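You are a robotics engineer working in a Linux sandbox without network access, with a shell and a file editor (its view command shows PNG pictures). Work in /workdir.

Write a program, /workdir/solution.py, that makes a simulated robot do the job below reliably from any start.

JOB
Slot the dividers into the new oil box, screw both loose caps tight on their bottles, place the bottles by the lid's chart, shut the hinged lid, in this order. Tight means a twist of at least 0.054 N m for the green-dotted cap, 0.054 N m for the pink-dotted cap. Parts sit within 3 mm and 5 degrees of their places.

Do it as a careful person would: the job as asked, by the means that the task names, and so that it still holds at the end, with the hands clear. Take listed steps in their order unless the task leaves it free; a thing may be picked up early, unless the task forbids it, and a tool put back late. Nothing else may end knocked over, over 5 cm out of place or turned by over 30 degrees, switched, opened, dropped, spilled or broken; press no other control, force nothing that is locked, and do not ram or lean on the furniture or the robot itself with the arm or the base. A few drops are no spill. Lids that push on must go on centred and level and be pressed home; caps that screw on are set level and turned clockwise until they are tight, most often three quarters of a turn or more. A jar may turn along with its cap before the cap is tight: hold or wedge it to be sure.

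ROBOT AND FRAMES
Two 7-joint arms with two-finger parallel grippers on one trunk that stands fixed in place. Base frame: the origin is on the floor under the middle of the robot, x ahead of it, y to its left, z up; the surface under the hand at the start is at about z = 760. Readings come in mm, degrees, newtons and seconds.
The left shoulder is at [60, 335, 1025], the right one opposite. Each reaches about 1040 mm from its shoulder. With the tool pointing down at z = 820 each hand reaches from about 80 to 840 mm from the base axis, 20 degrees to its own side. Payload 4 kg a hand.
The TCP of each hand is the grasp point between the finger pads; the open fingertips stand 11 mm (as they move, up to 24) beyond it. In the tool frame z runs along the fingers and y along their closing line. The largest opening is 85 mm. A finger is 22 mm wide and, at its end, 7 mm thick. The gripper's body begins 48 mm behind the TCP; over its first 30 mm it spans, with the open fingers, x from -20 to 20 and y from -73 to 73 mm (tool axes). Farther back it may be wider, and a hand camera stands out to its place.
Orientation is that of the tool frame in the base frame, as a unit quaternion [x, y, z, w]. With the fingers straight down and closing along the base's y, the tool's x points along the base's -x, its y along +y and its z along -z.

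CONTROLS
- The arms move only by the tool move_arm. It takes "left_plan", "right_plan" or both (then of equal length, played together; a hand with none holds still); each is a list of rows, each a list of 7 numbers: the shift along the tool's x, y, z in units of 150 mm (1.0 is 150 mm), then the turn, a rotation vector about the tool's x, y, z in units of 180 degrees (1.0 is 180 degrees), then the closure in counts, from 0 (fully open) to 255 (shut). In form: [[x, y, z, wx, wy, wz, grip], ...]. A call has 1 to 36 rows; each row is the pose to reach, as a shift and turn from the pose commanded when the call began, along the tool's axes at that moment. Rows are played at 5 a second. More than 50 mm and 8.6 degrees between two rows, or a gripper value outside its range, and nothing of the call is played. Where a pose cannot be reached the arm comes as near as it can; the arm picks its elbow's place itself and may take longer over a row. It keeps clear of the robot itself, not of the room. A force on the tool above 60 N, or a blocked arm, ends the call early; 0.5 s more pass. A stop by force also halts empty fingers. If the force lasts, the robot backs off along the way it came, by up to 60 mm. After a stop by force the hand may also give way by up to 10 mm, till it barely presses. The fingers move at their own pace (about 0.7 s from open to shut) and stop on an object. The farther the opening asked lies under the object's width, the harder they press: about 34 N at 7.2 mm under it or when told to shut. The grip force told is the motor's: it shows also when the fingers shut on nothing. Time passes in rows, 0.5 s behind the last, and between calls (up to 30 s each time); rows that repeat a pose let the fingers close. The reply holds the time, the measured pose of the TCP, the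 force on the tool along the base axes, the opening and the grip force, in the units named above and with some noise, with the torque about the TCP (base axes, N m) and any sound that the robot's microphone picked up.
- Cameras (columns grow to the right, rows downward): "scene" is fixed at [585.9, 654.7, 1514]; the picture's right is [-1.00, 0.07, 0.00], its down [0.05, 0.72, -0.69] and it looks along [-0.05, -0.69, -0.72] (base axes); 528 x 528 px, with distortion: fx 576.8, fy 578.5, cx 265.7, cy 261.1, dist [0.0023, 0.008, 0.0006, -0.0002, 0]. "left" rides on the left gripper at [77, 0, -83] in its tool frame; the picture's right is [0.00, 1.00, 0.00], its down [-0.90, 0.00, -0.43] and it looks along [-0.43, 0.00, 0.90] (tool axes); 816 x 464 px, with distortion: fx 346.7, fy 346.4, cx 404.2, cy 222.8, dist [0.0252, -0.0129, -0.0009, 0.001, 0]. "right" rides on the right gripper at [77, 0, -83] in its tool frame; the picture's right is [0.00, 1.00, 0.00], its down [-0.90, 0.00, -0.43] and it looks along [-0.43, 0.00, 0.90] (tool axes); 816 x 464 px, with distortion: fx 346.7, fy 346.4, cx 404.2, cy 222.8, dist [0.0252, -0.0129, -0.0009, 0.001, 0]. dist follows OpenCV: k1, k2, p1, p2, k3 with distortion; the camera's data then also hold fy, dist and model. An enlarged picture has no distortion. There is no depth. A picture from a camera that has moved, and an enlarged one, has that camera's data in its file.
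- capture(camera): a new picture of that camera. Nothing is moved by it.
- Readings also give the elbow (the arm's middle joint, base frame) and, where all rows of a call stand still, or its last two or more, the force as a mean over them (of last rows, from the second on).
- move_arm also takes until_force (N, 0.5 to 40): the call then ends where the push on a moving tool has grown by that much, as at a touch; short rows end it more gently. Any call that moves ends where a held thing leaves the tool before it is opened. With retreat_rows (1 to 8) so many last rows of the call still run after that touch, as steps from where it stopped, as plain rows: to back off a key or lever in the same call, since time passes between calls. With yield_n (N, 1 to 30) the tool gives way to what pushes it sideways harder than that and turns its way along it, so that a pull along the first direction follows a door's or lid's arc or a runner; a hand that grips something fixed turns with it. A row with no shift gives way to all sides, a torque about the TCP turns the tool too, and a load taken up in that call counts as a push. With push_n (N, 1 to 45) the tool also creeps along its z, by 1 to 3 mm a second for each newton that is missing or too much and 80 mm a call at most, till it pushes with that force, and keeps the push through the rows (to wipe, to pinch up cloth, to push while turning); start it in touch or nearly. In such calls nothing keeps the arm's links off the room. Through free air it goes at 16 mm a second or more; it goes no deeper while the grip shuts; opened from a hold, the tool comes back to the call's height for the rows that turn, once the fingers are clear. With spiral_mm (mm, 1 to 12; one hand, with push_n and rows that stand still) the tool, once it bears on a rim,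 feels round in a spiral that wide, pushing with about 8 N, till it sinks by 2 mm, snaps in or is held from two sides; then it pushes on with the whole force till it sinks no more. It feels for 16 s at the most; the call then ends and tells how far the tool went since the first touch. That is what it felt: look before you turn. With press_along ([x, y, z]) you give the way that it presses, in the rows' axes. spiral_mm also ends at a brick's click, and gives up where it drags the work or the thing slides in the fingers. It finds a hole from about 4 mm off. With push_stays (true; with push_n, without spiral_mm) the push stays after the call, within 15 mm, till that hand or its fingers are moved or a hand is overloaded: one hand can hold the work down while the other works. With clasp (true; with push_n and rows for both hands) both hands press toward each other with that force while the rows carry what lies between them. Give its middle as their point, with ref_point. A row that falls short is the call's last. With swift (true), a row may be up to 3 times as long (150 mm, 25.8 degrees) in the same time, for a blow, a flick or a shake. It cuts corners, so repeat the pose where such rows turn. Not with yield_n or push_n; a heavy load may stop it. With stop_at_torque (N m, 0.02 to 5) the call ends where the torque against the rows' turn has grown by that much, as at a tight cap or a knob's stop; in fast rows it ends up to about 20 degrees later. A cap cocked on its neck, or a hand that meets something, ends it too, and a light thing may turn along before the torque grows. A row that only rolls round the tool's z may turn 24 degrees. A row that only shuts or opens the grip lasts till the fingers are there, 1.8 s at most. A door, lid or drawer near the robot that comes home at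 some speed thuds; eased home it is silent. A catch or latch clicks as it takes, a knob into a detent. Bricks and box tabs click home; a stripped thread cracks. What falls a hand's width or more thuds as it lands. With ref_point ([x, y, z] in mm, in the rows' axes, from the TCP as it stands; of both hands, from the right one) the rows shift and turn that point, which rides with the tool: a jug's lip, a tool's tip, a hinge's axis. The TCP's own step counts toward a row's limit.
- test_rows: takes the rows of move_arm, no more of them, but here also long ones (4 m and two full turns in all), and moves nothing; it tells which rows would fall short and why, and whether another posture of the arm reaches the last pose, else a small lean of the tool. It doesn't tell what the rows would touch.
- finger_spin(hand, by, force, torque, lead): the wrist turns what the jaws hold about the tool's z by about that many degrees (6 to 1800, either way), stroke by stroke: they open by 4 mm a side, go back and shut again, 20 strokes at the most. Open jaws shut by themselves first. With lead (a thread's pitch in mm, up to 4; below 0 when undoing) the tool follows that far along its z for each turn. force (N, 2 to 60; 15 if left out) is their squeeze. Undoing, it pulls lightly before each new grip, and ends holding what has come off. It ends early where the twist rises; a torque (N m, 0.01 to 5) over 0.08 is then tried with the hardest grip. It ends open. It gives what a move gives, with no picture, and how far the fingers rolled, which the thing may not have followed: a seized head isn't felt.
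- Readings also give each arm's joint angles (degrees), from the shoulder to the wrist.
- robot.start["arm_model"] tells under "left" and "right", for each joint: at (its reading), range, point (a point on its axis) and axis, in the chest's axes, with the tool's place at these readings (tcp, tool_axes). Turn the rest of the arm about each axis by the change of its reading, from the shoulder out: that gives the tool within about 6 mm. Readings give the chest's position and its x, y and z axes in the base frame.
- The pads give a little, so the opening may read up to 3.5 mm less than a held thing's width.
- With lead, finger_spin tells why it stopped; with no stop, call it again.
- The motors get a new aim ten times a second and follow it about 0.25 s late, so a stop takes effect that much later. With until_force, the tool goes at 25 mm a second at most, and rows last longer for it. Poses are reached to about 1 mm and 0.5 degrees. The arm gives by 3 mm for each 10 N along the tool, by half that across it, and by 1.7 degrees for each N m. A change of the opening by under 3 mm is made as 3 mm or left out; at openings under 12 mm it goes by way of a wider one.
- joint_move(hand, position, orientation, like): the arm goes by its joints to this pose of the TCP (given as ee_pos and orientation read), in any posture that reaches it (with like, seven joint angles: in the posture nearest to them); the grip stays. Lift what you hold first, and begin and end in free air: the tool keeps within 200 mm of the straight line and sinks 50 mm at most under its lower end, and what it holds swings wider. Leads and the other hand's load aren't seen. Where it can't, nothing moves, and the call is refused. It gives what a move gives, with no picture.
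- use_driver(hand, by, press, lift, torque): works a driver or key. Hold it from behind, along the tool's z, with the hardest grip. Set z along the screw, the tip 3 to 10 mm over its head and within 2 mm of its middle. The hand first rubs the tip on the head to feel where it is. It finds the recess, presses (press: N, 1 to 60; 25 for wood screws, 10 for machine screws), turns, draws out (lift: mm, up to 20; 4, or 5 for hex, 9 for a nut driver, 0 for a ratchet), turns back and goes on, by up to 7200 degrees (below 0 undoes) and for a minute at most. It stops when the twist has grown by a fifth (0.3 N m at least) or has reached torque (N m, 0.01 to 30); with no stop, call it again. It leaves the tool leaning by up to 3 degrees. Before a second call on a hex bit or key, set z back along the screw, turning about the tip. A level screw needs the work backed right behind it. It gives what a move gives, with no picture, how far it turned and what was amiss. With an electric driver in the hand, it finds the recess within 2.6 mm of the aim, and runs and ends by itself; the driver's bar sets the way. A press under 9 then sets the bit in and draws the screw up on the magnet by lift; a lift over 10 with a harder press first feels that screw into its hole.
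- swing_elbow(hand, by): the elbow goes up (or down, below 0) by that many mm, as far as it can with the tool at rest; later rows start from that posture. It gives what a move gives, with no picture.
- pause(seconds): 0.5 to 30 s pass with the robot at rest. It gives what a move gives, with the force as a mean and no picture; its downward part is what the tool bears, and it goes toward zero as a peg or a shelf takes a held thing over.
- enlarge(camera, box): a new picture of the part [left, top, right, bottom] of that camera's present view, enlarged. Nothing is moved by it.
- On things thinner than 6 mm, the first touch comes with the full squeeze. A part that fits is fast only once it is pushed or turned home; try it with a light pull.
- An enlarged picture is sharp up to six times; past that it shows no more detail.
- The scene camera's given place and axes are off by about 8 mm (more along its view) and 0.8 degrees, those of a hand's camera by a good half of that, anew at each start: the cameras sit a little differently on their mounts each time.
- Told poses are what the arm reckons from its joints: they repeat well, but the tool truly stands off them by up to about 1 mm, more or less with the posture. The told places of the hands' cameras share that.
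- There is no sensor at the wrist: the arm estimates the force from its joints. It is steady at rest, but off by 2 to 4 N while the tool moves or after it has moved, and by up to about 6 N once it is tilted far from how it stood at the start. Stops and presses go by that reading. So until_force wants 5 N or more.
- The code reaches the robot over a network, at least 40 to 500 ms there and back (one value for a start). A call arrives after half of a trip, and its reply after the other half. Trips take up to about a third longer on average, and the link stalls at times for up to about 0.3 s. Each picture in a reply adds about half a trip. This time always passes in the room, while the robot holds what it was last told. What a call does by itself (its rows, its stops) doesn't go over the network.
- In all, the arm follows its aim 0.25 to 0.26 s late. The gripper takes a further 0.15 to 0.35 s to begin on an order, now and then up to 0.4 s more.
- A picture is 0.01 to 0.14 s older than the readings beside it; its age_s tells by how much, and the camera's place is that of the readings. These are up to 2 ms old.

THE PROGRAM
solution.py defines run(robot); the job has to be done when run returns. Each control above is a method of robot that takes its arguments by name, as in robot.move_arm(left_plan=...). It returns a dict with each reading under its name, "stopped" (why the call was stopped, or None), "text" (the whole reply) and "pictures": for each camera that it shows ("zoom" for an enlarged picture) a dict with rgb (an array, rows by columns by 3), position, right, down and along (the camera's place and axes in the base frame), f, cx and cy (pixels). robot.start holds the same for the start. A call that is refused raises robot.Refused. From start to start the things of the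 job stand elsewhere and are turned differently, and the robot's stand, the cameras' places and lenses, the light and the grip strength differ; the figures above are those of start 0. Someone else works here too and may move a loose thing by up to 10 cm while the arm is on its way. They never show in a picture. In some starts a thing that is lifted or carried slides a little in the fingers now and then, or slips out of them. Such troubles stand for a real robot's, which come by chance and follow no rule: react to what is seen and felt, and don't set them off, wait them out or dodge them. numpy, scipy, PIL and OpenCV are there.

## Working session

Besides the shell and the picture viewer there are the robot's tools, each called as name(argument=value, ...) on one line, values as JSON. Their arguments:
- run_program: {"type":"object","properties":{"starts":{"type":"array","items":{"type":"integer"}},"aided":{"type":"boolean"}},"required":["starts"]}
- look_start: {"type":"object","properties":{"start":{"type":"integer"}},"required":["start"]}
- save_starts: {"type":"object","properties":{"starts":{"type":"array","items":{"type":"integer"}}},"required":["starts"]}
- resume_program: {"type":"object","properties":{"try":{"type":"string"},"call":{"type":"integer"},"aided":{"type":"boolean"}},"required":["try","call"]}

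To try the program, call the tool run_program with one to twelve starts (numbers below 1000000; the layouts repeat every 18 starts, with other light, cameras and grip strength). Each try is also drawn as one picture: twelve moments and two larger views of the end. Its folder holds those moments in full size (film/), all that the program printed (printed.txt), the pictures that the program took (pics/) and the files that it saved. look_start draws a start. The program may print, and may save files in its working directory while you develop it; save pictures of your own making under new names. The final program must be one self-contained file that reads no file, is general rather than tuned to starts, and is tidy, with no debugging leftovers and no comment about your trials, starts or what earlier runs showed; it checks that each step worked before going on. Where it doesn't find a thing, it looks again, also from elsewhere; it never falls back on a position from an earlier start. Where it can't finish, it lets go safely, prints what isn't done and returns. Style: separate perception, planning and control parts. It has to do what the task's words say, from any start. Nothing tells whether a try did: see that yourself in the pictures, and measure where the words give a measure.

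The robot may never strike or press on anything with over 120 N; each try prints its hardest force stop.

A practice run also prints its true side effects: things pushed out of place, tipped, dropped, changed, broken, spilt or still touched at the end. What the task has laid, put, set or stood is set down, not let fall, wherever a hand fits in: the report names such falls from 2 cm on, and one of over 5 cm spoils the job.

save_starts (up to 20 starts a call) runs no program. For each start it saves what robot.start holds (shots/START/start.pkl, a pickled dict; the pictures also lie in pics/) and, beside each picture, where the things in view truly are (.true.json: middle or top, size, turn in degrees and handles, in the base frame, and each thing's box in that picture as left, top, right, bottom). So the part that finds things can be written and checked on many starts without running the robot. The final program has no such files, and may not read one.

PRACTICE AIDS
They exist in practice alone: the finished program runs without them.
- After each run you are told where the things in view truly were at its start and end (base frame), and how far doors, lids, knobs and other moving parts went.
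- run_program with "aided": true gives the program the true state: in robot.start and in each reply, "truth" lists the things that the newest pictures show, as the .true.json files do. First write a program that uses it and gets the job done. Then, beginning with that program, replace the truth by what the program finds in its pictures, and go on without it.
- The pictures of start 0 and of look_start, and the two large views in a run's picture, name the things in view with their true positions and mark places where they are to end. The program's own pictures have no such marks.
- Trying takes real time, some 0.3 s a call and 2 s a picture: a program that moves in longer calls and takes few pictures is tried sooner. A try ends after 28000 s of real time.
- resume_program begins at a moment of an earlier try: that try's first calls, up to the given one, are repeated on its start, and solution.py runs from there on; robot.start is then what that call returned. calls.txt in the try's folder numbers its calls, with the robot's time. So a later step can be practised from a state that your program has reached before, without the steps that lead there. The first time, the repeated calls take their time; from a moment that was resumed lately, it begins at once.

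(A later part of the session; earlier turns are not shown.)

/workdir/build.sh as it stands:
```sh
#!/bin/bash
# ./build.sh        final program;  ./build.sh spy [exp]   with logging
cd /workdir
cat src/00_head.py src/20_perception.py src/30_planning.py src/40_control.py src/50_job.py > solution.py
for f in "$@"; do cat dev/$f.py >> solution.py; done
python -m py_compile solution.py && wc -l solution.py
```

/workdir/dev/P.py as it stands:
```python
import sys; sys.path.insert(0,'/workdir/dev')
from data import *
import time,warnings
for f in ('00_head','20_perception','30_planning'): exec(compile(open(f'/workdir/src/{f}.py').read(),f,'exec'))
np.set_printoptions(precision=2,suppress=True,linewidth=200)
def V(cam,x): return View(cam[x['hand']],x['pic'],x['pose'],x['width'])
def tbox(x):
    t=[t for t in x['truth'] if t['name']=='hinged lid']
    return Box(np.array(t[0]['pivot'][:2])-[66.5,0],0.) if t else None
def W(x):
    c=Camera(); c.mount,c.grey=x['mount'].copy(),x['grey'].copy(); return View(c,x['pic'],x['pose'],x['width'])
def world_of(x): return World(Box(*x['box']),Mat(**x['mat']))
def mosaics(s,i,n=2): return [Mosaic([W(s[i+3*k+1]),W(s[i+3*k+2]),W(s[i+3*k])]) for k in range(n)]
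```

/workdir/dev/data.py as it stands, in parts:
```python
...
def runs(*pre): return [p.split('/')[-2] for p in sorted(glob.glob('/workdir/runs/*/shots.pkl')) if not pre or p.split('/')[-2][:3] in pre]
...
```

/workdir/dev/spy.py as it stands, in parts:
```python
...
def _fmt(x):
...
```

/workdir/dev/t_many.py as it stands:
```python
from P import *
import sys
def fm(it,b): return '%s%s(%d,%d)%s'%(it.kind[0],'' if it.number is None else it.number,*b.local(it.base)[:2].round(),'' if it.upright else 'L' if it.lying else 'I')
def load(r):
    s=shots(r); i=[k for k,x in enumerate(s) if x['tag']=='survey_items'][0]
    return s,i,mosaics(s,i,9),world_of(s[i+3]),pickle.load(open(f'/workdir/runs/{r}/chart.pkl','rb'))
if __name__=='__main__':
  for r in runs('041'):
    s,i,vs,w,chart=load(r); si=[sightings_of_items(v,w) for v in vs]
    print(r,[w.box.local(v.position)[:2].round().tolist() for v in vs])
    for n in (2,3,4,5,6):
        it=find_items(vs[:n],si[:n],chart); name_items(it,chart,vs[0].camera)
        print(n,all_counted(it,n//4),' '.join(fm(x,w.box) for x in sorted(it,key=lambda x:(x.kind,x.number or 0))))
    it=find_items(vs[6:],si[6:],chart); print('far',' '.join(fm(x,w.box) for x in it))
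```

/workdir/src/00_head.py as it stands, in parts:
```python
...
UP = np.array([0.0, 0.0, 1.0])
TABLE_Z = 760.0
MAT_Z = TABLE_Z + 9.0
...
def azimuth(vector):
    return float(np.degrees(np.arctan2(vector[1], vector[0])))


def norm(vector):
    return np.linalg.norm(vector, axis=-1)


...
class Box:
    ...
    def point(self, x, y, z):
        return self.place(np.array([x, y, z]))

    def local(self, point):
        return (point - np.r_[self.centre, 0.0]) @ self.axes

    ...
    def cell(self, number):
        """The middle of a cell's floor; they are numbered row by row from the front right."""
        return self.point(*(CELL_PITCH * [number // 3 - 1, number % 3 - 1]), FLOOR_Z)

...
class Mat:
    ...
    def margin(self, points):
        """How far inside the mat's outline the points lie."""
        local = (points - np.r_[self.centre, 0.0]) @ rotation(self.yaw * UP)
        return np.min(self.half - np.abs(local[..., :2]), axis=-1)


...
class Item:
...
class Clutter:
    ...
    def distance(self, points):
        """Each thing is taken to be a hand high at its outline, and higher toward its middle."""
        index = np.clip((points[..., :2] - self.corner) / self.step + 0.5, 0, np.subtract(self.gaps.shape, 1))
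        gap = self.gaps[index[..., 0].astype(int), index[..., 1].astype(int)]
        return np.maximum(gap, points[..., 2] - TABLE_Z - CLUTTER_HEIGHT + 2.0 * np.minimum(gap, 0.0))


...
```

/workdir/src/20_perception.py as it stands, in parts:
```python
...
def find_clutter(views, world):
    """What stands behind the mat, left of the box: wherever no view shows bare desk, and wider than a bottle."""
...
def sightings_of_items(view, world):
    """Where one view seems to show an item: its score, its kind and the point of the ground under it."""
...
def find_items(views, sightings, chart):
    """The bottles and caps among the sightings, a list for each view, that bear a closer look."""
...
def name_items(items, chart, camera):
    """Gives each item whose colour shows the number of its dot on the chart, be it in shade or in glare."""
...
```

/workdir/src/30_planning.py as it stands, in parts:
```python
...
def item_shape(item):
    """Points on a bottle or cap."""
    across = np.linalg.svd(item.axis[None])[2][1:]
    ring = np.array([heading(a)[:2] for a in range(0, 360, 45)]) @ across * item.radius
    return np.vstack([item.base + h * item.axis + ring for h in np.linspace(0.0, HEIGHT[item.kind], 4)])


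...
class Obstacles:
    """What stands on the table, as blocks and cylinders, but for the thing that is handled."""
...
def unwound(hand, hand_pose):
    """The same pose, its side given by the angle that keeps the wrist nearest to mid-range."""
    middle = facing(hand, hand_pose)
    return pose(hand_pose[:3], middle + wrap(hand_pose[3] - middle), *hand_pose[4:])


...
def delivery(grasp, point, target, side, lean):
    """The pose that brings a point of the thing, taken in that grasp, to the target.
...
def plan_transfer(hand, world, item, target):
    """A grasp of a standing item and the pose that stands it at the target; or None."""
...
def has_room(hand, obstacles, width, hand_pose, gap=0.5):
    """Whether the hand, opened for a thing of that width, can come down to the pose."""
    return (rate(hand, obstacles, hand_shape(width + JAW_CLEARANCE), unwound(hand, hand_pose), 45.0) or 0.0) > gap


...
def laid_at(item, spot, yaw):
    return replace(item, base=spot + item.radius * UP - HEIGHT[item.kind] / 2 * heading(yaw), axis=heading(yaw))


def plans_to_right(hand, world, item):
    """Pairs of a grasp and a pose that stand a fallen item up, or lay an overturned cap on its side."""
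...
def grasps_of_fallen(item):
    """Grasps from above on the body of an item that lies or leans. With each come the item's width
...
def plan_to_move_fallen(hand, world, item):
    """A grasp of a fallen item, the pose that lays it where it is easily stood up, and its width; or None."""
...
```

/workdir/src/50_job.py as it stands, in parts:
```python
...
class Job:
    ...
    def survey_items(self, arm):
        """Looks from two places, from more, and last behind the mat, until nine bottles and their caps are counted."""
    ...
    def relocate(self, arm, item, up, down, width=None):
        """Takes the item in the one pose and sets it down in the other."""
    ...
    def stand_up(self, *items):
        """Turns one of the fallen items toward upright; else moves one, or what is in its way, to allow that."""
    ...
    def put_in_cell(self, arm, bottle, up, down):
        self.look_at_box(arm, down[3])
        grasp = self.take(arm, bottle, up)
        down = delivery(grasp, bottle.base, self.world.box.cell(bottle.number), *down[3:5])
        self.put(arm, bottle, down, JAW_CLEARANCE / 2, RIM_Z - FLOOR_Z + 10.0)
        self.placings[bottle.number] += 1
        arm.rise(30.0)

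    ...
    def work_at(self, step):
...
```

```bash
cd /workdir && cat src/50_job.py
```

```text
# ======================================================================================
# The job
# ======================================================================================

PARK = {"left": pose((500.0, 460.0, 1050.0), 0.0), "right": pose((500.0, -460.0, 1050.0), 0.0)}
OVERVIEWS = ((500.0, -40.0, 1120.0), (590.0, -80.0, 1060.0), (420.0, -40.0, 1120.0), (540.0, -180.0, 1080.0))
DIVIDER_VIEWS = (((-130.0, -190.0), (-10.0, -190.0), 90.0),     # the eye's and the target's x, y from the box; side
                 ((110.0, -190.0), (-10.0, -190.0), 90.0),
                 ((-60.0, -90.0), (-30.0, -140.0), -90.0),
                 ((-10.0, -290.0), (-10.0, -160.0), -90.0),
                 ((-150.0, 0.0), (-100.0, -20.0), -90.0))
MAT_VIEWS = (((-30.0, 30.0), (-40.0, 160.0), 0.0), ((-30.0, 290.0), (-40.0, 160.0), 0.0),
             ((-190.0, 200.0), (-40.0, 160.0), 90.0), ((-90.0, -90.0), (-40.0, 160.0), 0.0),
             ((-90.0, 400.0), (-40.0, 160.0), 0.0), ((70.0, 170.0), (-40.0, 160.0), 0.0))
DESK_VIEWS = (((-20.0, 130.0), (120.0, 260.0), 0.0), ((20.0, 380.0), (120.0, 260.0), 0.0),
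              ((-40.0, 300.0), (40.0, 400.0), 90.0))
TIGHT_TWIST = 0.10                      # N m; well above the 0.054 N m that count as tight
THREAD_PITCH = 3.3
STROKE = 310.0                          # as far as the wrist turns a cap in one go
HOVER = 45.0                            # height above a grasp from which the last look is taken
PLACED_WELL, PLACED_WITHIN = 2.0, 3.0   # how near to its place a bottle should be, and has to be
SETBACKS_PER_STEP = 12


class Job:
    def __init__(self, robot):
        self.robot = robot
        self.left, self.right = Arm(robot, "left"), Arm(robot, "right")
        self.world = World()
        self.chart = None
        self.overviews = cycle(OVERVIEWS)
        self.loose = set()              # the numbers of the bottles whose caps are not tight yet
        self.strokes = Counter()        # how often each of those caps has been turned on its neck
        self.placings = Counter()       # how often each bottle has been set in its cell

    # ---- looking -------------------------------------------------------------------

    def aim(self, arm, view_pose, opening=None):
        """Takes the hand's camera to the viewpoint, if there is one. Tells whether it got there."""
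        if view_pose is None:
            return False
        if arm.twisted:
            self.park(arm)
        try:
            arm.travel(self.world, view_pose, opening)
        except OutOfReach:
            return False
        return True

    def find_box(self, arm):
        for point in islice(self.overviews, len(OVERVIEWS)):
            arm.move([unwound(arm.name, pose(point, 180.0))], 0.0)
            view = arm.look()
            arm.camera.grey = commonest_grey(view)
            box = spot_box(view)
            if box is not None:
                self.world.box, self.world.mat = box, Mat(box.centre, np.full(2, 500.0), 0.0)
                return view
        raise Setback("the box is not in sight")

    def calibrate(self, arm):
        """Finds how the hand's camera really sits, from the box as it shows in several poses."""
        world, views = self.world, []
        for view_pose in calibration_views(arm.name, world):
            if self.aim(arm, view_pose, 85.0):
                views.append(arm.look(world.box.point(0.0, 0.0, RIM_Z), 160.0))
        if len(views) < 3:
            raise Setback("the box cannot be seen from enough sides")
        arm.camera.mount = np.zeros(6)
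        arm.camera.grey = np.nanmedian([grey_of_mat(view, world.box) for view in views], axis=0)
        box = fit_box(views, world.box, rough=True, calibrate=True)
        if box is None:
            raise Setback("the views of the box do not agree")
        world.box = box
        return views

    def check_box(self, view):
        box = locate_box(view, self.world.box)
        if box is None:
            raise Setback("the box is not where it was")
        self.world.box = box

    def look_at_box(self, arm, side):
        """Finds the box anew from above."""
        middle = self.world.box.point(0.0, 0.0, RIM_Z)
        for turn, height in ((0.0, 270.0), (0.0, 420.0), (70.0, 420.0), (-70.0, 420.0)):
            eye = middle + height * UP + 60.0 * heading(side + turn)
            if self.aim(arm, survey_view(arm.name, eye, middle, side + turn)):
                with suppress(Setback):
                    return self.check_box(arm.look())
        raise Setback("the box is not in sight")

    def survey_dividers(self, arm):
        """Looks from two sides, and from more while dividers are missing."""
        world, before, views = self.world, self.world.dividers, []
        for eye, target, side in DIVIDER_VIEWS:
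            middle = world.box.point(*target, MAT_Z + 15.0)
            if self.aim(arm, survey_view(arm.name, world.box.point(*eye, MAT_Z + 360.0), middle, side), 0.0):
                views.append(Mosaic([arm.look(middle, 175.0), arm.look()]))
            if len(views) > 1:
                world.dividers = find_dividers(views, world)
                if world.holders:
                    doubt_strays(world.dividers, before)
                sure = len(views) > 2 or not any(divider.roll for divider in world.dividers)
                if sure and len(world.dividers) >= 4 - world.seated:
                    break
        world.holders = world.holders or [divider.holder for divider in world.dividers if not divider.roll]

    def item_views(self, arm, places):
        """The view from each of the places that the hand can reach."""
        world = self.world
        for eye, target, side in places:
            middle = world.box.point(*target, MAT_Z + 30.0)
            if self.aim(arm, survey_view(arm.name, world.box.point(*eye, MAT_Z + 470.0), middle, side), 0.0):
                whole = arm.look()
                world.box = locate_box(whole, world.box) or world.box
                yield Mosaic([arm.look(middle + s * 60.0 * heading(side), 240.0) for s in (-1.0, 1.0)] + [whole])

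    def survey_desk(self, arm):
        views = list(self.item_views(arm, DESK_VIEWS))
        if len(views) < 2:
            raise Setback("the desk behind the mat cannot be seen")
        return views

    def survey_items(self, arm):
        """Looks from two places, from more, and last behind the mat, until nine bottles and their caps are counted."""
        world, views, sightings = self.world, [], []
        for view in self.item_views(arm, MAT_VIEWS):
            views.append(view)
            sightings.append(sightings_of_items(view, world))
            if len(views) > 1:
                world.items = find_items(views, sightings, self.chart)
                name_items(world.items, self.chart, arm.camera)
            if len(views) > 3:
                for number in set(range(9)) - {bottle.number for bottle in world.bottles}:
                    if stray := find_stray_bottle(views, world, self.chart[number]):
                        world.items = [item for item in world.items if not is_cap_of(item, stray)]
                        world.items.append(replace(stray, number=number))
            if len(views) > 1 and all_counted(world.items, len(views) // 4):
                return
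        world.items = with_items_behind_mat(self.survey_desk(arm), world, self.chart)
        name_items(world.items, self.chart, arm.camera)
        if not all_counted(world.items, 1):
            world.doubted.clear()
            raise Setback("not all bottles and caps are in sight")

    def look_at_chart(self, arm):
        box = self.world.box
        middle = box.lid_point(LID_OPEN, CHART_ROWS[1], 0.0, CHART_DEPTH)
        for turn, lean, distance in ((-170.0, -28.0, 290.0), (-150.0, -20.0, 330.0), (170.0, -35.0, 260.0)):
            if self.aim(arm, reachable_viewpoint(arm.name, self.world, middle, box.yaw + turn, lean, distance), 85.0):
                self.chart = read_chart(arm.look(middle, 140.0), box)
                if self.chart is not None:
                    return
        raise Setback("the chart cannot be read")

    def look_closely(self, arm, item):
        """Corrects the item's place from near by."""
        found = fit_item([arm.look(item.top, 55.0)], item, 7.0)
        if found is None:
            self.world.doubted.append(item.base)
            raise Setback("the thing is not where it was")
        item.base, item.axis = found.base, found.axis

    def tell_ends(self, arm, cap):
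        """Looks at a lying cap end on, to tell its top from its mouth. Tells whether it could."""
        for view_pose in islice(end_views(arm.name, self.world, cap), 3):
            found = self.aim(arm, view_pose, 85.0) and read_ends(arm.look(cap.middle, 55.0), cap)
            if found:
                cap.base, cap.axis = found.base, found.axis
                above = pose(cap.middle + 230.0 * UP, facing(arm.name, cap.middle))
                return self.aim(arm, drawn_into_reach(arm.name, above))
        return False

    def off_centre(self, arm, bottles):
        """Measures from near by which of the bottles in the box stand too far from their cells' middles."""
        self.look_at_box(arm, 0.0)
        view = arm.look(self.world.box.point(0.0, 0.0, RIM_Z), 150.0)
        self.check_box(view)
        for bottle in bottles:
            bottle.base = (fit_item([view], bottle, 4.0) or bottle).base
        return [bottle for bottle in bottles if norm(bottle.base - self.world.box.cell(bottle.number))
                > (PLACED_WELL if self.placings[bottle.number] < 3 else PLACED_WITHIN)]

    # ---- handling ------------------------------------------------------------------

    def park(self, arm):
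        goal = PARK[arm.name]
        if self.world.box is not None and norm(arm.pose - goal) > 20.0 and not (arm.twisted and arm.pose[2] > 1020.0):
            with suppress(OutOfReach):
                arm.travel(self.world, goal)
        if arm.twisted or norm(arm.pose - goal) > 20.0:
            arm.swing_to(goal)

    def other(self, arm):
        return self.right if arm is self.left else self.left

    def pick_up(self, arm, grasp, shape, *widths, slack=2.0):
        """Comes down on a thing, grasps and lifts it."""
        self.world.failed.append(grasp)
        arm.move([raised(grasp, 20.0 + slack)])
        if arm.lower(grasp, slack) > slack:
            raise Setback("the fingers came down on something")
        arm.grasp(shape, *widths)
        self.world.failed.pop()
        self.world.doubted.clear()
        arm.move([raised(arm.pose, 10.0)])

    def take(self, arm, item, grasp, width=None):
        """Looks at the item from just above and picks it up. Gives the grasp as it was made."""
        width = width or 2 * (NECK_RADIUS if item.kind == "open" else CAP_RADIUS)
        arm.travel(self.world, raised(grasp, HOVER), width + jaw_clearance(self.world, item))
        planned = replace(item)
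        if not item.leaning:
            self.look_closely(arm, item)
        self.pick_up(arm, moved_with(grasp, planned, item), item_shape(item), width)
        return arm.origin

    def put(self, arm, item, down, extra=JAW_CLEARANCE, hover=14.0):
        """Carries the held item over the pose, sets it down by touch and lets go."""
        arm.travel(self.world, raised(down, hover), without=item)
        if arm.lower(raised(down, -2.5), 11.5) > 11.5:
            raise Setback("the thing met something before it was down")
        arm.release(extra)

    def relocate(self, arm, item, up, down, width=None):
        """Takes the item in the one pose and sets it down in the other."""
        spot, axis = from_tool(down, in_tool(up, item.middle)), axes(down) @ axes(up).T @ item.axis
        grasp = self.take(arm, item, up, width)
        self.put(arm, item, delivery(grasp, item.middle, spot, *down[3:5]))
        item.base, item.axis = spot - HEIGHT[item.kind] / 2 * axis, axis
        arm.move([raised(backed(arm.pose, 25.0), 25.0)])
        self.park(arm)

    def stand_up(self, *items):
        """Turns one of the fallen items toward upright; else moves one, or what is in its way, to allow that."""
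        world, left = self.world, self.left
        for item in items:
            if not (item.kind == "cap" and item.lying) or self.tell_ends(left, item):
                for up, down in islice(plans_to_right(left.name, world, item), 12):
                    if left.can_follow([raised(up, 90.0), up, raised(up, 30.0), raised(down, 30.0), down]):
                        return self.relocate(left, item, up, down)
        for arm, item in product((left, self.right), items):
            plan = None if item.overturned else plan_to_move_fallen(arm.name, world, item)
            if plan is not None:
                self.park(self.other(arm))
                return self.relocate(arm, item, *plan)
        return self.set_aside(plans_to_make_room(world, items[0]))

    def set_aside(self, plans):
        self.relocate(self.left, *first(plans, "no way to make room"))

    def put_in_cell(self, arm, bottle, up, down):
        self.look_at_box(arm, down[3])
        grasp = self.take(arm, bottle, up)
        down = delivery(grasp, bottle.base, self.world.box.cell(bottle.number), *down[3:5])
        self.put(arm, bottle, down, JAW_CLEARANCE / 2, RIM_Z - FLOOR_Z + 10.0)
        self.placings[bottle.number] += 1
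        arm.rise(30.0)

    def take_divider(self, divider, slot):
        """Grasps and lifts a standing divider."""
        arm, up = self.right, plan_divider(self.world, divider, slot)
        arm.travel(self.world, raised(up, HOVER), 24.0)
        if fit_divider([arm.look()], [divider], 4.0) is None:
            raise Setback("the divider is not where it was")
        self.pick_up(arm, up, divider_shape(divider), DIVIDER_THICKNESS)
        arm.move([raised(arm.pose, 40.0)], shift=15.0)

    def pinch(self, divider, grasp, *widths):
        """Shuts the jaws on a fallen divider and lifts it."""
        arm = self.right
        arm.travel(self.world, raised(grasp, HOVER), PINCH_OPENING)
        if not wood_at(arm.look(), divider):
            raise Setback("the divider is not where it was")
        self.pick_up(arm, raised(grasp, -3.5), divider_shape(divider), *widths, slack=16.0)
        arm.move([raised(arm.pose, 40.0)], shift=15.0)

    def lay_flat(self, divider):
        """Lays a fallen divider on the bare mat; one that comes up by its faces is let go at a slant."""
        arm = self.right
        up, down = plan_to_lay_flat(self.world, divider)
        self.pinch(divider, up, DIVIDER_HEIGHT - 1.0, DIVIDER_THICKNESS, 7.0, 11.0)
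        if arm.width < DIVIDER_HEIGHT / 2:
            down = plan_to_tip_over(self.world, divider, arm.load, down)
        arm.travel(self.world, raised(down, 35.0), without=divider)
        arm.lower(raised(down, -6.0), 23.0)
        arm.release(9.0)
        arm.move([backed(arm.pose, 50.0)], shift=10.0)

    def turn_on_edge(self, divider, slot):
        """The right hand picks up a flat divider and takes it anew from the left one, which rolls it."""
        world, left, right = self.world, self.left, self.right
        lean = best_lean(world, slot, 0.0)
        self.pinch(divider, plan_pinch(world, divider, 8.0), DIVIDER_HEIGHT - 1.0)
        offer, hold, roll = plan_handover(world, divider, right.origin)
        right.travel(world, offer, without=divider)
        left.travel(world, backed(hold, 50.0), 24.0)
        left.move([hold], shift=15.0)
        left.take_over(right, DIVIDER_THICKNESS)
        right.move([backed(right.pose, 50.0)], 24.0 + DIVIDER_HEIGHT)
        left.roll(roll, 10.0)
        top = top_edge(left.held()).mean(axis=0)
        grasp = delivery(grasp_divider(slot, slot.yaw, lean), slot.top, top, offer[3], offer[4] + lean)
        right.move([backed(grasp, 40.0)], 24.0)
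        right.move([grasp], shift=10.0)
        right.take_over(left, DIVIDER_THICKNESS)
        left.move([backed(left.pose, 50.0)])
        self.park(left)

    def square_up(self, divider):
        """Presses the lower edge of the held divider onto the mat, which sets it level in the fingers."""
        arm = self.right
        down = plan_to_square_up(self.world, divider, arm.load, arm.pose[3])
        arm.travel(self.world, raised(down, 25.0), without=divider)
        arm.lower(raised(down, -6.0), 20.0)
        arm.load = arm.load + (down[2] - arm.press(12.0)) * UP @ axes(down)
        arm.rise(30.0)

    def insert(self, divider):
        """Takes the divider that the hand holds to the next slot, lines its end up with the groove and lowers it."""
        world, arm, depth = self.world, self.right, RIM_Z - FLOOR_Z

        def seated(along, above):
            slot = world.box.slots()[world.seated]
            return holding_level(arm.load, slot.top + along * heading(slot.yaw) + above * UP, slot.yaw)

        for attempt, nudge in enumerate((0.0, 0.0, 0.0, -0.9, 0.9, -1.8, 1.8)):
            arm.travel(world, seated(25.0, depth + 22.0), without=divider)
            world.box = fit_box([arm.look()], world.box) or world.box
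            now, arm.load = arm.measured(), arm.load * [1, 0, 1]
            end = top_edge(arm.held()).mean(axis=0) + divider.length / 2 * heading(now[3])
            arm.load = arm.load + end_offset(arm.look(end - 20.0 * UP, 35.0), end, heading(now[3])) @ axes(now)
            arm.travel(world, seated(nudge, depth + 22.0), without=divider)
            arm.move([seated(nudge, depth + 9.0)])
            entered = arm.lower(seated(nudge, depth - 10.0), 12.0, 5.0, 2.5) < 2.0
            if entered and arm.lower(seated(nudge, -1.5), 10.5, 8.0) < 10.5:
                break
            arm.rise(seated(nudge, depth + 22.0)[2] - arm.pose[2])
            if attempt % 2:
                self.square_up(divider)
        else:
            raise Setback("the divider does not find its grooves")
        arm.release(9.0)
        arm.rise(28.0)
        world.dividers.remove(divider)

    def slot_is_filled(self):
        """Presses on the next slot. Tells whether a divider is home in it."""
        arm, slot = self.right, self.world.box.slots()[self.world.seated]
        above = unwound(arm.name, raised(grasp_divider(slot, slot.yaw, best_lean(self.world, slot)), 35.0))
        arm.travel(self.world, above, 0.0)
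        for force in (10.0, 20.0):
            height = arm.feel_height(slot.top, *above[3:5], force)
            if height < 2.5:
                return height > -4.0
        raise Setback("the divider does not go all the way down")

    def screw_on(self, arm, cap, bottle, up):
        """Sets the cap on the neck and runs it down, pressing the bottle onto the mat meanwhile."""
        grasp = self.take(arm, cap, up)
        side = facing(arm.name, bottle.base) + STROKE / 2
        for nudge in (0.0, -1.2, 1.2):
            beside = bottle.base + (CAP_REST + 18.0) * UP - 22.0 * heading(side)
            arm.travel(self.world, delivery(grasp, cap.base, beside, side, 0.0), without=cap)
            self.look_closely(arm, bottle)
            seated = delivery(grasp, cap.base, bottle.base + CAP_REST * UP + nudge * heading(side), side, 0.0)
            arm.move([raised(seated, 18.0)])
            if arm.lower(raised(seated, -7.0), 15.0) < 2.0:
                raise Setback("there is no neck under the cap")
            if arm.press(5.0) < seated[2] + 5.5:
                break
        else:
            raise Setback("the cap does not go over the neck")
        self.world.items.remove(cap)
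        bottle.kind, arm.load = "bottle", None
        arm.roll(STROKE, 12.0, push_n=10.0)
        arm.release(JAW_CLEARANCE)
        arm.rise(20.0)
        self.strokes[bottle.number] = 1
        arm.roll(-STROKE, 22.0)
        self.run_down(arm, bottle)

    def bring_cap(self, arm, bottle):
        """Screws the bottle's cap on, or first sees to it that the cap stands upright and free."""
        cap = max((item for item in self.world.items if item.kind == "cap"),
                  key=lambda item: (item.number == bottle.number, not item.upright))
        if not cap.upright:
            self.stand_up(cap)
        elif (up := plan_upright_grasp(arm.name, self.world, cap)) is None:
            self.set_aside(plans_to_make_room(self.world, cap))
        else:
            self.screw_on(arm, cap, bottle, up)

    def run_down(self, arm, bottle):
        """Gives the cap that sits on a bottle one more stroke."""
        side = facing(arm.name, bottle.base) + STROKE / 2
        arm.travel(self.world, raised(grasp_from_above(bottle, side, 0.0), HOVER), 2 * CAP_RADIUS + JAW_CLEARANCE)
        self.look_closely(arm, bottle)
        arm.move([raised(grasp_from_above(bottle, side, 0.0), 22.0)])
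        if arm.lower(grasp_from_above(bottle, side, 0.0), 2.0) > 2.0:
            raise Setback("the fingers came down on something")
        arm.grasp(item_shape(bottle), 2 * CAP_RADIUS)
        arm.load = None
        arm.roll(STROKE, 12.0, push_n=10.0)
        self.strokes[bottle.number] += 1
        arm.release(JAW_CLEARANCE)
        arm.rise(40.0)

    def tighten(self, bottle, up):
        """The right hand holds the bottle while the left one turns the cap up to its twist."""
        left, right = self.left, self.right
        self.park(left)
        for station, waiting, hold in plans_to_hold(self.world, bottle, up):
            way = [raised(waiting, 100.0), waiting]
            if right.can_follow([*way, hold]) and right.follow(way, 45.0) and right.can_follow([hold]):
                break
            self.park(right)
        else:
            raise Setback("no way to hold the bottle")
        grasp = self.take(left, bottle, up)
        hanging = from_tool(station, in_tool(grasp, bottle.base) * [1, 0, 1])
        left.travel(self.world, station, without=bottle)
        try:
            right.move([hold], shift=15.0)
            strokes = self.strokes.pop(bottle.number)       # a cap that came up alone has to be run down anew
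            right.grasp(hanging[None], 2 * BODY_RADIUS)
            self.strokes[bottle.number] = strokes
            if any(left.spin(360.0, TIGHT_TWIST, THREAD_PITCH) for _ in range(2)):
                self.loose.discard(bottle.number)
            left.move([station])
            left.grasp(item_shape(replace(bottle, base=hanging)), 2 * CAP_RADIUS)
            left.origin = grasp
        finally:
            right.release(20.0)
            right.move([waiting])
        self.put(left, bottle, grasp)
        left.rise(30.0)
        self.park(right)
        if bottle.number in self.loose:
            raise Setback("the cap did not come up to its twist")

    def swing_lid(self):
        world = self.world
        self.look_at_box(self.left, 0.0)
        arms = (self.left, self.right) if world.box.centre[1] > 0 else (self.right, self.left)
        for arm, side in product(arms, (90.0, -90.0)):
            poses, openings = zip(*lid_path(world.box, side, 25.0 if arm is self.left else -25.0))
            if arm.can_follow([backed(poses[0], 45.0), *poses[::8], poses[-1]]):
                break
        else:
            raise Setback("the lid is out of reach")
        self.park(self.other(arm))
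        arm.travel(world, backed(poses[0], 45.0), 85.0)
        arm.move(poses[:1], shift=10.0)
        for part in (slice(1, 31), slice(31, None)):
            if not arm.play(poses[part], openings[part], until_force=15.0):
                raise Setback("the lid met something")
            world.lid = 0.0                 # from half way on it comes down by its own weight
        arm.move([raised(backed(arm.pose, 30.0), 10.0)])

    def let_go(self, arm):
        """After a setback: puts back what the hand holds, opens it and takes it out of the way."""
        arm.resync()
        if arm.load is not None and arm.width > 1.0:
            with suppress(Setback):
                arm.rise(50.0)
                arm.move([raised(arm.origin, max(60.0, arm.pose[2] - arm.origin[2])), raised(arm.origin, 45.0)])
                arm.lower(raised(arm.origin, -2.5), 8.0)
        if 1.0 < arm.width < 30.0 and arm.opening < arm.width - 1.0:
            arm.release(JAW_CLEARANCE / 2)
        arm.load = None
        with suppress(Setback, self.robot.Refused):
            if arm.pose[2] < 950.0:
                arm.follow([backed(arm.pose, 30.0), raised(backed(arm.pose, 30.0), 40.0)])
            self.park(arm)

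    # ---- the steps: each call does one piece and tells whether the step is complete ----

    def get_ready(self):
        left, right = self.left, self.right
        self.park(left)
        views = [self.find_box(right)]
        views += self.calibrate(right)
        mat = find_mat(views, self.world.box)
        if mat is None:
            raise Setback("the mat is not in sight")
        self.world.mat = mat
        self.park(right)
        self.calibrate(left)
        self.look_at_chart(left)
        self.world.clutter = find_clutter(self.survey_desk(left), self.world)
        self.park(left)
        return True

    def slot_dividers(self):
        world, arm = self.world, self.right
        self.look_at_box(arm, 90.0)
        self.survey_dividers(arm)
        while world.seated < 4:
            slot = world.box.slots()[world.seated]
            if len(world.dividers) >= 4 - world.seated or not self.slot_is_filled():
                divider = next_divider(world, slot)
                if not divider.roll:
                    self.take_divider(divider, slot)
                elif lies_clear(world, divider) and divider.length == slot.length:
                    self.turn_on_edge(divider, slot)
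                else:
                    self.lay_flat(divider)
                    return False
                self.insert(divider)
                if not self.slot_is_filled():
                    raise Setback("the divider is not in its slot")
            world.seated += 1
        self.park(arm)
        return True

    def cap_bottles(self):
        world, arm = self.world, self.left
        self.survey_items(arm)
        self.loose |= {item.number for item in world.items if item.kind == "open"}
        if not self.loose:
            return True
        bottle = next(bottle for bottle in world.bottles if bottle.number == min(self.loose))
        if not bottle.upright:
            self.stand_up(bottle)
        elif not room_to_turn(world, bottle, bottle.base):
            spots = (spot for spot in free_spots(world, bottle) if room_to_turn(world, bottle, spot))
            self.set_aside(plans_to_set_aside(world, bottle, spots))
        elif bottle.kind == "open":
            self.bring_cap(arm, bottle)
        elif self.strokes[bottle.number] < 2:
            self.run_down(arm, bottle)
        else:
            self.tighten(bottle, plan_upright_grasp(arm.name, world, bottle))
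        return False

    def place_bottles(self):
        world, arm = self.world, self.left
        self.survey_items(arm)
        waiting = [bottle for bottle in world.bottles
                   if not bottle.upright or norm(bottle.base - world.box.cell(bottle.number)) > 9.0]
        waiting = waiting or self.off_centre(arm, world.bottles)

        def turn(bottle):
            """First what is in or on the box, then what stands, then what lies, last what was set aside."""
            if bottle.leaning or world.box.holds(bottle.middle):
                return 0
            return 2 if bottle.lying else 3 if self.placings[bottle.number] else 1

        for bottle in sorted(waiting, key=lambda bottle: (turn(bottle), bottle.base[1])):
            cell = world.box.cell(bottle.number)
            if not bottle.upright:
                self.stand_up(*(other for other in waiting if not other.upright and turn(other) == turn(bottle)))
            elif any(norm(other.base - cell) < 20.0 for other in waiting if other is not bottle):
                self.set_aside(plans_to_set_aside(world, bottle, free_spots(world, bottle)))
            elif plan := plan_transfer(arm.name, world, bottle, cell):
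                self.put_in_cell(arm, bottle, *plan)
            else:
                continue
            return False
        if waiting:
            raise Setback("no free grasp of a bottle")
        return True

    def shut_lid(self):
        world = self.world
        if world.lid > 0.0:
            self.swing_lid()
        front = world.box.lid_point(0.0, LID_LENGTH - 20.0, 0.0, LID_TOP)
        arm = min((self.left, self.right), key=lambda arm: norm(arm.pose[:3] - front))
        side = facing(arm.name, front)
        arm.travel(world, pose(front + 60.0 * UP, side), 0.0)
        for force in (8.0, 16.0):
            height = arm.feel_height(front, side, 0.0, force)
            if abs(height) < 3.0:
                return True
            if height < 0.0:
                world.lid = LID_OPEN
                break
        raise Setback("the lid is not down on the rim")

    def work_at(self, step):
        setbacks = 0
        for _ in range(50):
            try:
                if step():
                    return
            except Exception as trouble:    # whatever it was, the hands let go and the step starts afresh
                print("Setback:", trouble)
                for arm in (self.left, self.right):
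                    self.let_go(arm)
                setbacks += 1
                if setbacks == SETBACKS_PER_STEP:
                    break
        raise Unfinished


def run(robot):
    job = Job(robot)
    steps = [("finding the box and reading its chart", job.get_ready), ("slotting the dividers", job.slot_dividers),
             ("screwing the caps tight", job.cap_bottles), ("placing the bottles", job.place_bottles),
             ("shutting the lid", job.shut_lid)]
    with suppress(Unfinished):
        while steps:
            job.work_at(steps[0][1])
            print("Done:", steps.pop(0)[0])
    for arm in (job.left, job.right):
        job.let_go(arm)
    for name, _ in steps:
        print("Not done:", name)
```

```bash
cd /workdir/dev && cat > /tmp/t_c3.py <<'E'
from t_many import *
for r in runs('041'):
    s,i,vs,w,chart=load(r); c=find_clutter(vs[6:],w)
    si=[sightings_of_items(v,w) for v in vs[:2]]; items=find_items(vs[:2],si,chart); name_items(items,chart,vs[0].camera)
    w.seated=4
    rest=[x for x in items if x.number!=5 and x.upright]
    print(r,w.box.centre)
    for (x,y) in ((94,248),(115,324),(97,357),(114,317),(140,300),(166,301),(150,340),(140,230),(140,180),(120,380)):
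        p=w.box.point(x,y,0); p[2]=MAT_Z if w.mat.margin(p)>-6 else TABLE_Z
        out=[]
        for cl in (None,c):
            w.clutter=cl
            b=Item('bottle',p,UP); b.number=5; w.items=rest+[b]
            t=time.time(); o='S' if plan_transfer('left',w,b,w.box.cell(5)) else '-'
            for yaw in (0,45,90,135,270):
                l=laid_at(b,p,yaw); w.items=rest+[l]
                if c.distance(item_shape(l)).min()<0: o+='x'; continue
                o+='R' if any(plans_to_right('left',w,l)) else 'M' if plan_to_move_fallen('left',w,l) else '-'
            out.append(o+' %.0fs'%(time.time()-t))
        print('  ',(x,y),'gap %.0f'%c.distance(p),out,flush=True)
E
PYTHONPATH=.:$PYTHONPATH timeout 550 python /tmp/t_c3.py
```

```text
041_start1 [490.94 -69.52]
   (94, 248) gap 90 ['SRRRMR 2s', 'SMRRMR 3s']
   (115, 324) gap 86 ['SRRRRR 2s', 'SMMMRR 4s']
   (97, 357) gap 72 ['SRRRRR 1s', 'SMMMRR 4s']
   (114, 317) gap 91 ['SRRRRR 2s', 'SMMMRR 4s']
   (140, 300) gap 76 ['SMRRRR 2s', 'SMMMRM 6s']
   (166, 301) gap 62 ['SMRRRR 2s', 'SMMMMM 6s']
   (150, 340) gap 59 ['SMRRRR 2s', 'SMMMMM 6s']
   (140, 230) gap 39 ['SMRRMM 3s', 'SMMMMM 5s']
   (140, 180) gap 53 ['SMRRMM 3s', 'SMMM-M 4s']
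   (120, 380) gap 38 ['SRRRRR 1s', 'SMMMRR 4s']
041_start17 [639.82 -19.83]
   (94, 248) gap 90 ['SMMRMM 5s', 'SMMRMM 4s']
   (115, 324) gap 86 ['SMMRRM 3s', 'SMMMRM 3s']
   (97, 357) gap 70 ['SMMRRR 2s', 'SMMMRR 3s']
   (114, 317) gap 91 ['SMMRRM 3s', 'SMMMRM 4s']
   (140, 300) gap 76 ['SMMMRM 2s', 'SMMMRM 2s']
   (166, 301) gap 62 ['SMMMRM 2s', 'SMMMMM 3s']
   (150, 340) gap 59 ['SMMMRM 3s', 'SMM-M- 3s']
   (140, 230) gap 39 ['S---M- 1s', 'S---M- 1s']
   (140, 180) gap 51 ['SM--M- 2s', 'SM---- 2s']
   (120, 380) gap 38 ['SMMMRM 3s', 'SMMMRM 3s']
041_start7 [589.84  78.83]
   (94, 248) gap 84 ['SMMRRR 2s', 'SMMRRR 3s']
   (115, 324) gap 86 ['SMMRRR 2s', 'SMMMRR 3s']
   (97, 357) gap 72 ['SMMRMR 3s', 'SMMMMR 4s']
   (114, 317) gap 93 ['SMMRRR 3s', 'SMMMRM 4s']
   (140, 300) gap 74 ['SMMRRR 2s', 'SMMMRM 4s']
   (166, 301) gap 58 ['SMMMRR 3s', 'SMM-MM 5s']
   (150, 340) gap 60 ['SMMMRR 3s', 'SMMMMM 5s']
   (140, 230) gap 36 ['SMMRMM 3s', 'SMM-MM 4s']
   (140, 180) gap 52 ['SMMRMM 3s', 'SMM--M 5s']
   (120, 380) gap 41 ['SMMMRR 4s', 'SMMMRR 4s']
041_start904 [540.85  80.28]
   (94, 248) gap 89 ['SMRRRR 2s', 'SMMRRR 3s']
   (115, 324) gap 85 ['SMMRRR 3s', 'SMMMRR 5s']
   (97, 357) gap 73 ['SMMRRR 3s', 'SMMMRR 5s']
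   (114, 317) gap 90 ['SMMRRR 3s', 'SMMMRM 6s']
   (140, 300) gap 74 ['SMMRRR 3s', 'SMMMRM 5s']
   (166, 301) gap 60 ['SMMRRR 3s', 'SMMMMM 7s']
   (150, 340) gap 57 ['SMMRRR 3s', 'SMMMMM 6s']
   (140, 230) gap 39 ['SMMRMM 9s', 'SMMMMM 6s']
   (140, 180) gap 53 ['SMMRMM 10s', 'SMMM-M 6s']
   (120, 380) gap 39 ['SMMRRR 3s', 'SMMMRR 4s']
```

```bash
cd /workdir && python dev/lint.py; ./build.sh spy && cat dev/spy.py | head -80; cat dev/exp.py | head -60
```

```text
undefined top self
undefined top self
long 0 trailing 0
2653 solution.py


import pickle, sys, time, traceback
class Spy:
    def __init__(s,robot):
        s.r=robot; s.start=robot.start; s.Refused=robot.Refused; s.truth=robot.start.get('truth'); s.prev=None; s.shots=[]; s.t=0; s.n=0
    def __getattr__(s,name):
        f=getattr(s.r,name)
        def call(**kw):
            s.n+=1; r=f(**kw)
            if r.get('truth'): s.truth=r['truth']
            h='left' if 'left_plan' in kw or kw.get('hand')=='left' else 'right'
            extra=[l for l in r['text'].split('\n') if not l.startswith(('left','right','time_s','chest'))]
            opts={k:v for k,v in kw.items() if 'plan' not in k}
            if name=='pause': s.t=r['time_s']; return r
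            if name=='test_rows': print('  test',h,r['text'][:200])
            elif h+'_ee_pos' in r:
                s.t=r['time_s']
                e=Rotation.from_quat(r[h+'_orientation']).as_euler('ZYX',degrees=True)
                print(' ',h[0],s.n,name[:4],len(kw.get(h+'_plan',[])),opts or '',r[h+'_ee_pos'],'%.0f %.0f %.0f'%(e[0],-e[1],wrap(e[2]-180)),'F',r[h+'_force'],'w',r[h+'_gripper_width'],round(r[h+'_finger_force']),'J',np.round(r[h+'_joint angles']).astype(int).tolist(),'t',r['time_s'],extra or '')
            if s.truth and h+'_ee_pos' in r and name!='test_rows':
                wd=r[h+'_gripper_width']; Rm=Rotation.from_quat(r[h+'_orientation']).as_matrix(); pp=np.array(r[h+'_ee_pos'])
                if 1<wd<27 and r[h+'_finger_force']>10:
                    c=[t for t in s.truth if 'yaw' in t and (('divider' in t['name'])==(wd<5))]
                    t=min(c,key=lambda t:norm(np.array(t['centre'])-pp-Rm[:,2]*(27 if wd<5 else 30))) if c else None
                    if t: print('      H'+'ELD',h[0],t['name'],((np.array(t['centre'])-pp)@Rm).round(1).tolist(),'tilt',t['tilt'])
            if s.truth:
                now={}
                for t in s.truth:
                    k=t['name']
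                    while k in now: k+='+'
                    now[k]=(t['centre'],t.get('yaw',t.get('now')),t.get('tilt'))
                if s.prev:
                        p=s.prev.get(k)
                        if p is None or norm(np.array(v[0])-p[0])>1.5 or abs(wrap(v[1]-p[1]))>3 or abs((v[2] or 0)-(p[2] or 0))>1.5:
                            print('      TRUE',k,*v); s.prev[k]=v
                else: s.prev=now
            return r
        return call
def _fmt(x):
    if isinstance(x,Item): return '%s#%s%s%s'%(x.kind,x.number,x.base.round(1).tolist(),'' if x.upright else ' ax%.0f'%azimuth(x.axis) if x.lying else ' INV' if x.overturned else ' ax%.0f tilt%.0f'%(azimuth(x.axis),x.tilt))
    if isinstance(x,Divider): return 'div%.0f%s@%.1f r%.0f'%(x.length,x.middle.round(1).tolist(),x.yaw,x.roll)
    if isinstance(x,Box): return 'box%s@%.2f'%(x.centre.round(1).tolist(),x.yaw)
    if isinstance(x,Mat): return 'mat%s%s@%.1f'%(x.centre.round(1).tolist(),x.half.round(1).tolist(),x.yaw)
    if isinstance(x,Arm): return x.name
    if isinstance(x,(list,tuple)): return '['+' '.join(map(_fmt,x))+']'
    if isinstance(x,(float,np.ndarray)): return str(np.round(np.asarray(x,float),2).tolist())
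    return '' if isinstance(x,(View,Mosaic,World)) else str(x)[:40]
_look=Arm.look
def look(self,target=None,half=None):
    v=_look(self,target,half); p=dict(v.picture); p['rgb']=cv2.imencode('.png',p['rgb'])[1]
    fs=[f.name for f in traceback.extract_stack() if f.name not in('<listcomp>','look','w')]
    spy=self.robot; spy.shots.append(dict(tag=fs[-1],hand=self.name,pic=p,truth=spy.truth,pose=self.measured(),width=self.width,target=target,t=spy.t,mount=self.camera.mount.copy(),grey=self.camera.grey.copy(),box=JOB[0].world.box and (JOB[0].world.box.centre,JOB[0].world.box.yaw),mat=JOB[0].world.mat and vars(JOB[0].world.mat)))
    print('  shot',len(spy.shots)-1,fs[-1]); return v
Arm.look=look
def _trace_method(cls,name,before=True,after=None):
    f=getattr(cls,name)
    def w(self,*a,**k):
        if before: print('==',name,*map(_fmt,a))
        r=f(self,*a,**k)
        if after: print('=>',name,after(self,a,r))
        return r
    setattr(cls,name,w)
for _n in ('insert','square_up','relocate','screw_on','tighten','stand_up','move_fallen','run_down','set_aside','put_in_cell','swing_lid','let_go','turn_over','lay_flat','turn_on_edge'):
    if hasattr(Job,_n): _trace_method(Job,_n)
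_trace_method(Job,'calibrate',False,lambda s,a,r:_fmt([a[0],len(r),a[0].camera.mount,a[0].camera.grey,s.world.box]))
_trace_method(Job,'tell_ends',False,lambda s,a,r:_fmt([r,a[1]]))
_trace_method(Job,'look_closely',False,lambda s,a,r:_fmt(a[1]))
_trace_method(Job,'off_centre',False,lambda s,a,r:_fmt([(b.base-s.world.box.cell(b.number))[:2].round(1) for b in sorted(a[1],key=lambda b:b.number)]))
_trace_method(Arm,'feel_height',False,lambda s,a,r:_fmt(r))
def _trace_fn(name,show=lambda a,r:_fmt(r)):
    f=globals()[name]
    def w(*a,**k):
        t=time.process_time(); r=f(*a,**k); print('=>',name,show(a,r),'%.1fs'%(time.process_time()-t)); return r
    globals()[name]=w
for _n in ('locate_box','fit_box','find_mat','read_chart','find_dividers','fit_divider','end_offset','find_stray_bottle'): _trace_fn(_n)
_trace_fn('find_items',lambda a,r:len(r))
_trace_fn('name_items',lambda a,r:_fmt(sorted(a[0],key=lambda i:(i.kind,i.number or 0))))
def _tb(name):

DROP=dict(p=dict(divider=0.,cap=.25,bottle=.17),left=None,rng=None,n=0,most=3)
_pick=Job.pick_up
def pick_up(self,arm,grasp,shape,*widths,**k):
    kind='divider' if arm is self.right else 'cap' if np.ptp(shape,axis=0).max()<35 else 'bottle'
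    if DROP['rng'] is None: DROP['rng']=np.random.default_rng(int(abs(self.robot.start['right_ee_pos'][0]*10))+2)
    DROP['left']=None
    if DROP['rng'].random()<DROP['p'][kind] and DROP['n']<DROP['most']: DROP['next']=DROP['rng'].uniform(25,135)
    else: DROP['next']=None
    return _pick(self,arm,grasp,shape,*widths,**k)
Job.pick_up=pick_up
_grasp=Arm.grasp
def grasp(self,*a):
    _grasp(self,*a); DROP['left']=DROP.get('next'); DROP['path']=DROP.pop('next',None); DROP['arm']=self
Arm.grasp=grasp
_play=Arm.play
def play(self,poses,openings,**o):
    if self.load is None or DROP['left'] is None or DROP['arm'] is not self or o: return _play(self,poses,openings,**o)
    s=np.cumsum([norm((b-a)[:3]) for a,b in zip([self.pose,*poses],poses)])
    if s[-1]<DROP['left']: DROP['left']-=s[-1]; return _play(self,poses,openings)
    k=int(np.searchsorted(s,DROP['left'])); poses=list(poses[:k+3]); DROP['left']=None; DROP['n']+=1
    before={t['name']:t for t in self.robot.truth}; self.load=None; wd=self.width
    _play(self,poses,[0. if i<k else wd+9. for i in range(len(poses))]); self.robot.pause(seconds=1.); self.jaws(0.)
    b=JOB[0].world.box.centre
    print('## drop %.0f'%DROP['path'],[(t['name'][:9],(np.array(t['centre'])-[*b,769]).round().tolist(),t['tilt']) for t in self.robot.truth if 'tilt' in t and t['name'] in before and 'divider' not in t['name'] and norm(np.array(t['centre'])-before[t['name']]['centre'])>4])
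    raise Setback('slipped (on purpose)')
Arm.play=play
```

```bash
cd /workdir && sed -n 80,120p dev/spy.py; cat dev/exp_look.py; sed -n '/^class World/,/^def \|^class [A-VX-Z]/p' src/00_head.py
```

```text
def _tb(name):
    f=getattr(Job,name)
    def w(self):
        try: return f(self)
        except (Setback,self.robot.Refused): raise
        except Exception: traceback.print_exc(file=sys.stdout); raise
    setattr(Job,name,w)
for _n in ('get_ready','slot_dividers','cap_bottles','place_bottles','shut_lid'): _tb(_n)
JOB=[]
_init=Job.__init__
def _new(self,robot): _init(self,robot); JOB.append(self)
Job.__init__=_new
_run=run
def run(robot):
    spy=Spy(robot); t=time.process_time()
    try: (globals().get('experiment') or _run)(spy)
    except Exception: traceback.print_exc(file=sys.stdout)
    pickle.dump(spy.shots,open('shots.pkl','wb'))
    print(' '*3100); print('END t',spy.t,'cpu %.0f'%(time.process_time()-t))

_work=Job.work_at
def work_at(self,step):
    if step==self.get_ready: return _work(self,step)
    global all_counted
    _ac=all_counted; all_counted=lambda *a: False
    try: self.survey_items(self.left)
    except Setback as e: print(_fmt(self.world.items))
    all_counted=_ac
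    pickle.dump(self.chart,open('chart.pkl','wb'))
    raise Unfinished
Job.work_at=work_at
class World:
    box: Box = None
    mat: Mat = None
    clutter: Clutter = None
    lid: float = LID_OPEN
    seated: int = 0                     # how many of the box's slots are filled
    dividers: list = field(default_factory=list)
    holders: list = field(default_factory=list)
    items: list = field(default_factory=list)
    failed: list = field(default_factory=list)      # grasps that were tried in vain
    doubted: list = field(default_factory=list)     # places where a close look found nothing standing

    @property
    def bottles(self):
        return [item for item in self.items if item.kind != "cap"]
```

```bash
cd /workdir && cat > dev/exp_far.py <<'E'

def experiment(robot):
    job=Job(robot); w=job.world; arm=job.left
    job.work_at(job.get_ready); job.survey_items(arm)
    rng=np.random.default_rng(int(abs(robot.start['right_ee_pos'][0]*10)))
    print('## clutter gaps',[(b.number,round(float(w.clutter.distance(b.middle)))) for b in w.bottles if w.clutter.distance(b.middle)<110])
    b=next(x for x in w.bottles if x.number==5); done=False
    for _ in range(60):
        p=w.box.point(rng.uniform(140,185),rng.uniform(200,370),TABLE_Z); ob=Obstacles(w,b)
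        if b.upright:
            plan=w.clutter.distance(p)>30 and plan_transfer('left',w,b,p)
            if plan: job.relocate(arm,b,*plan); done=True; break
        else:
            yaw=rng.uniform(0,360); laid=laid_at(b,p,yaw)
            if ob.distance(item_shape(laid)).min()<15 or w.mat.margin(item_shape(laid)).max()>-3: continue
            for grasp,width,lean in [g for g in grasps_of_fallen(b) if has_room('left',ob,g[1],g[0])][:2]:
                down=unwound('left',delivery(grasp,b.middle,laid.middle,grasp[3]+yaw-azimuth(b.axis),lean))
                if has_room('left',ob,width,down,5.):
                    job.relocate(arm,b,unwound('left',grasp),down,width); done=True; break
            if done: break
    print('## moved',done,w.box.local(b.middle).round(),_fmt(b))
    def step():
        job.survey_items(arm); b=next(x for x in w.bottles if x.number==5)
        print('## seen',w.box.local(b.middle).round(),_fmt(b))
        if not b.upright: job.stand_up(b)
        elif norm(b.base-w.box.cell(5))<5: return True
        else: job.put_in_cell(arm,b,*plan_transfer('left',w,b,w.box.cell(5)))
        return False
    try: job.work_at(step); print('## OK')
    except Unfinished: print('## FAILED')
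E
./build.sh spy exp_far
```

```text
2683 solution.py
```

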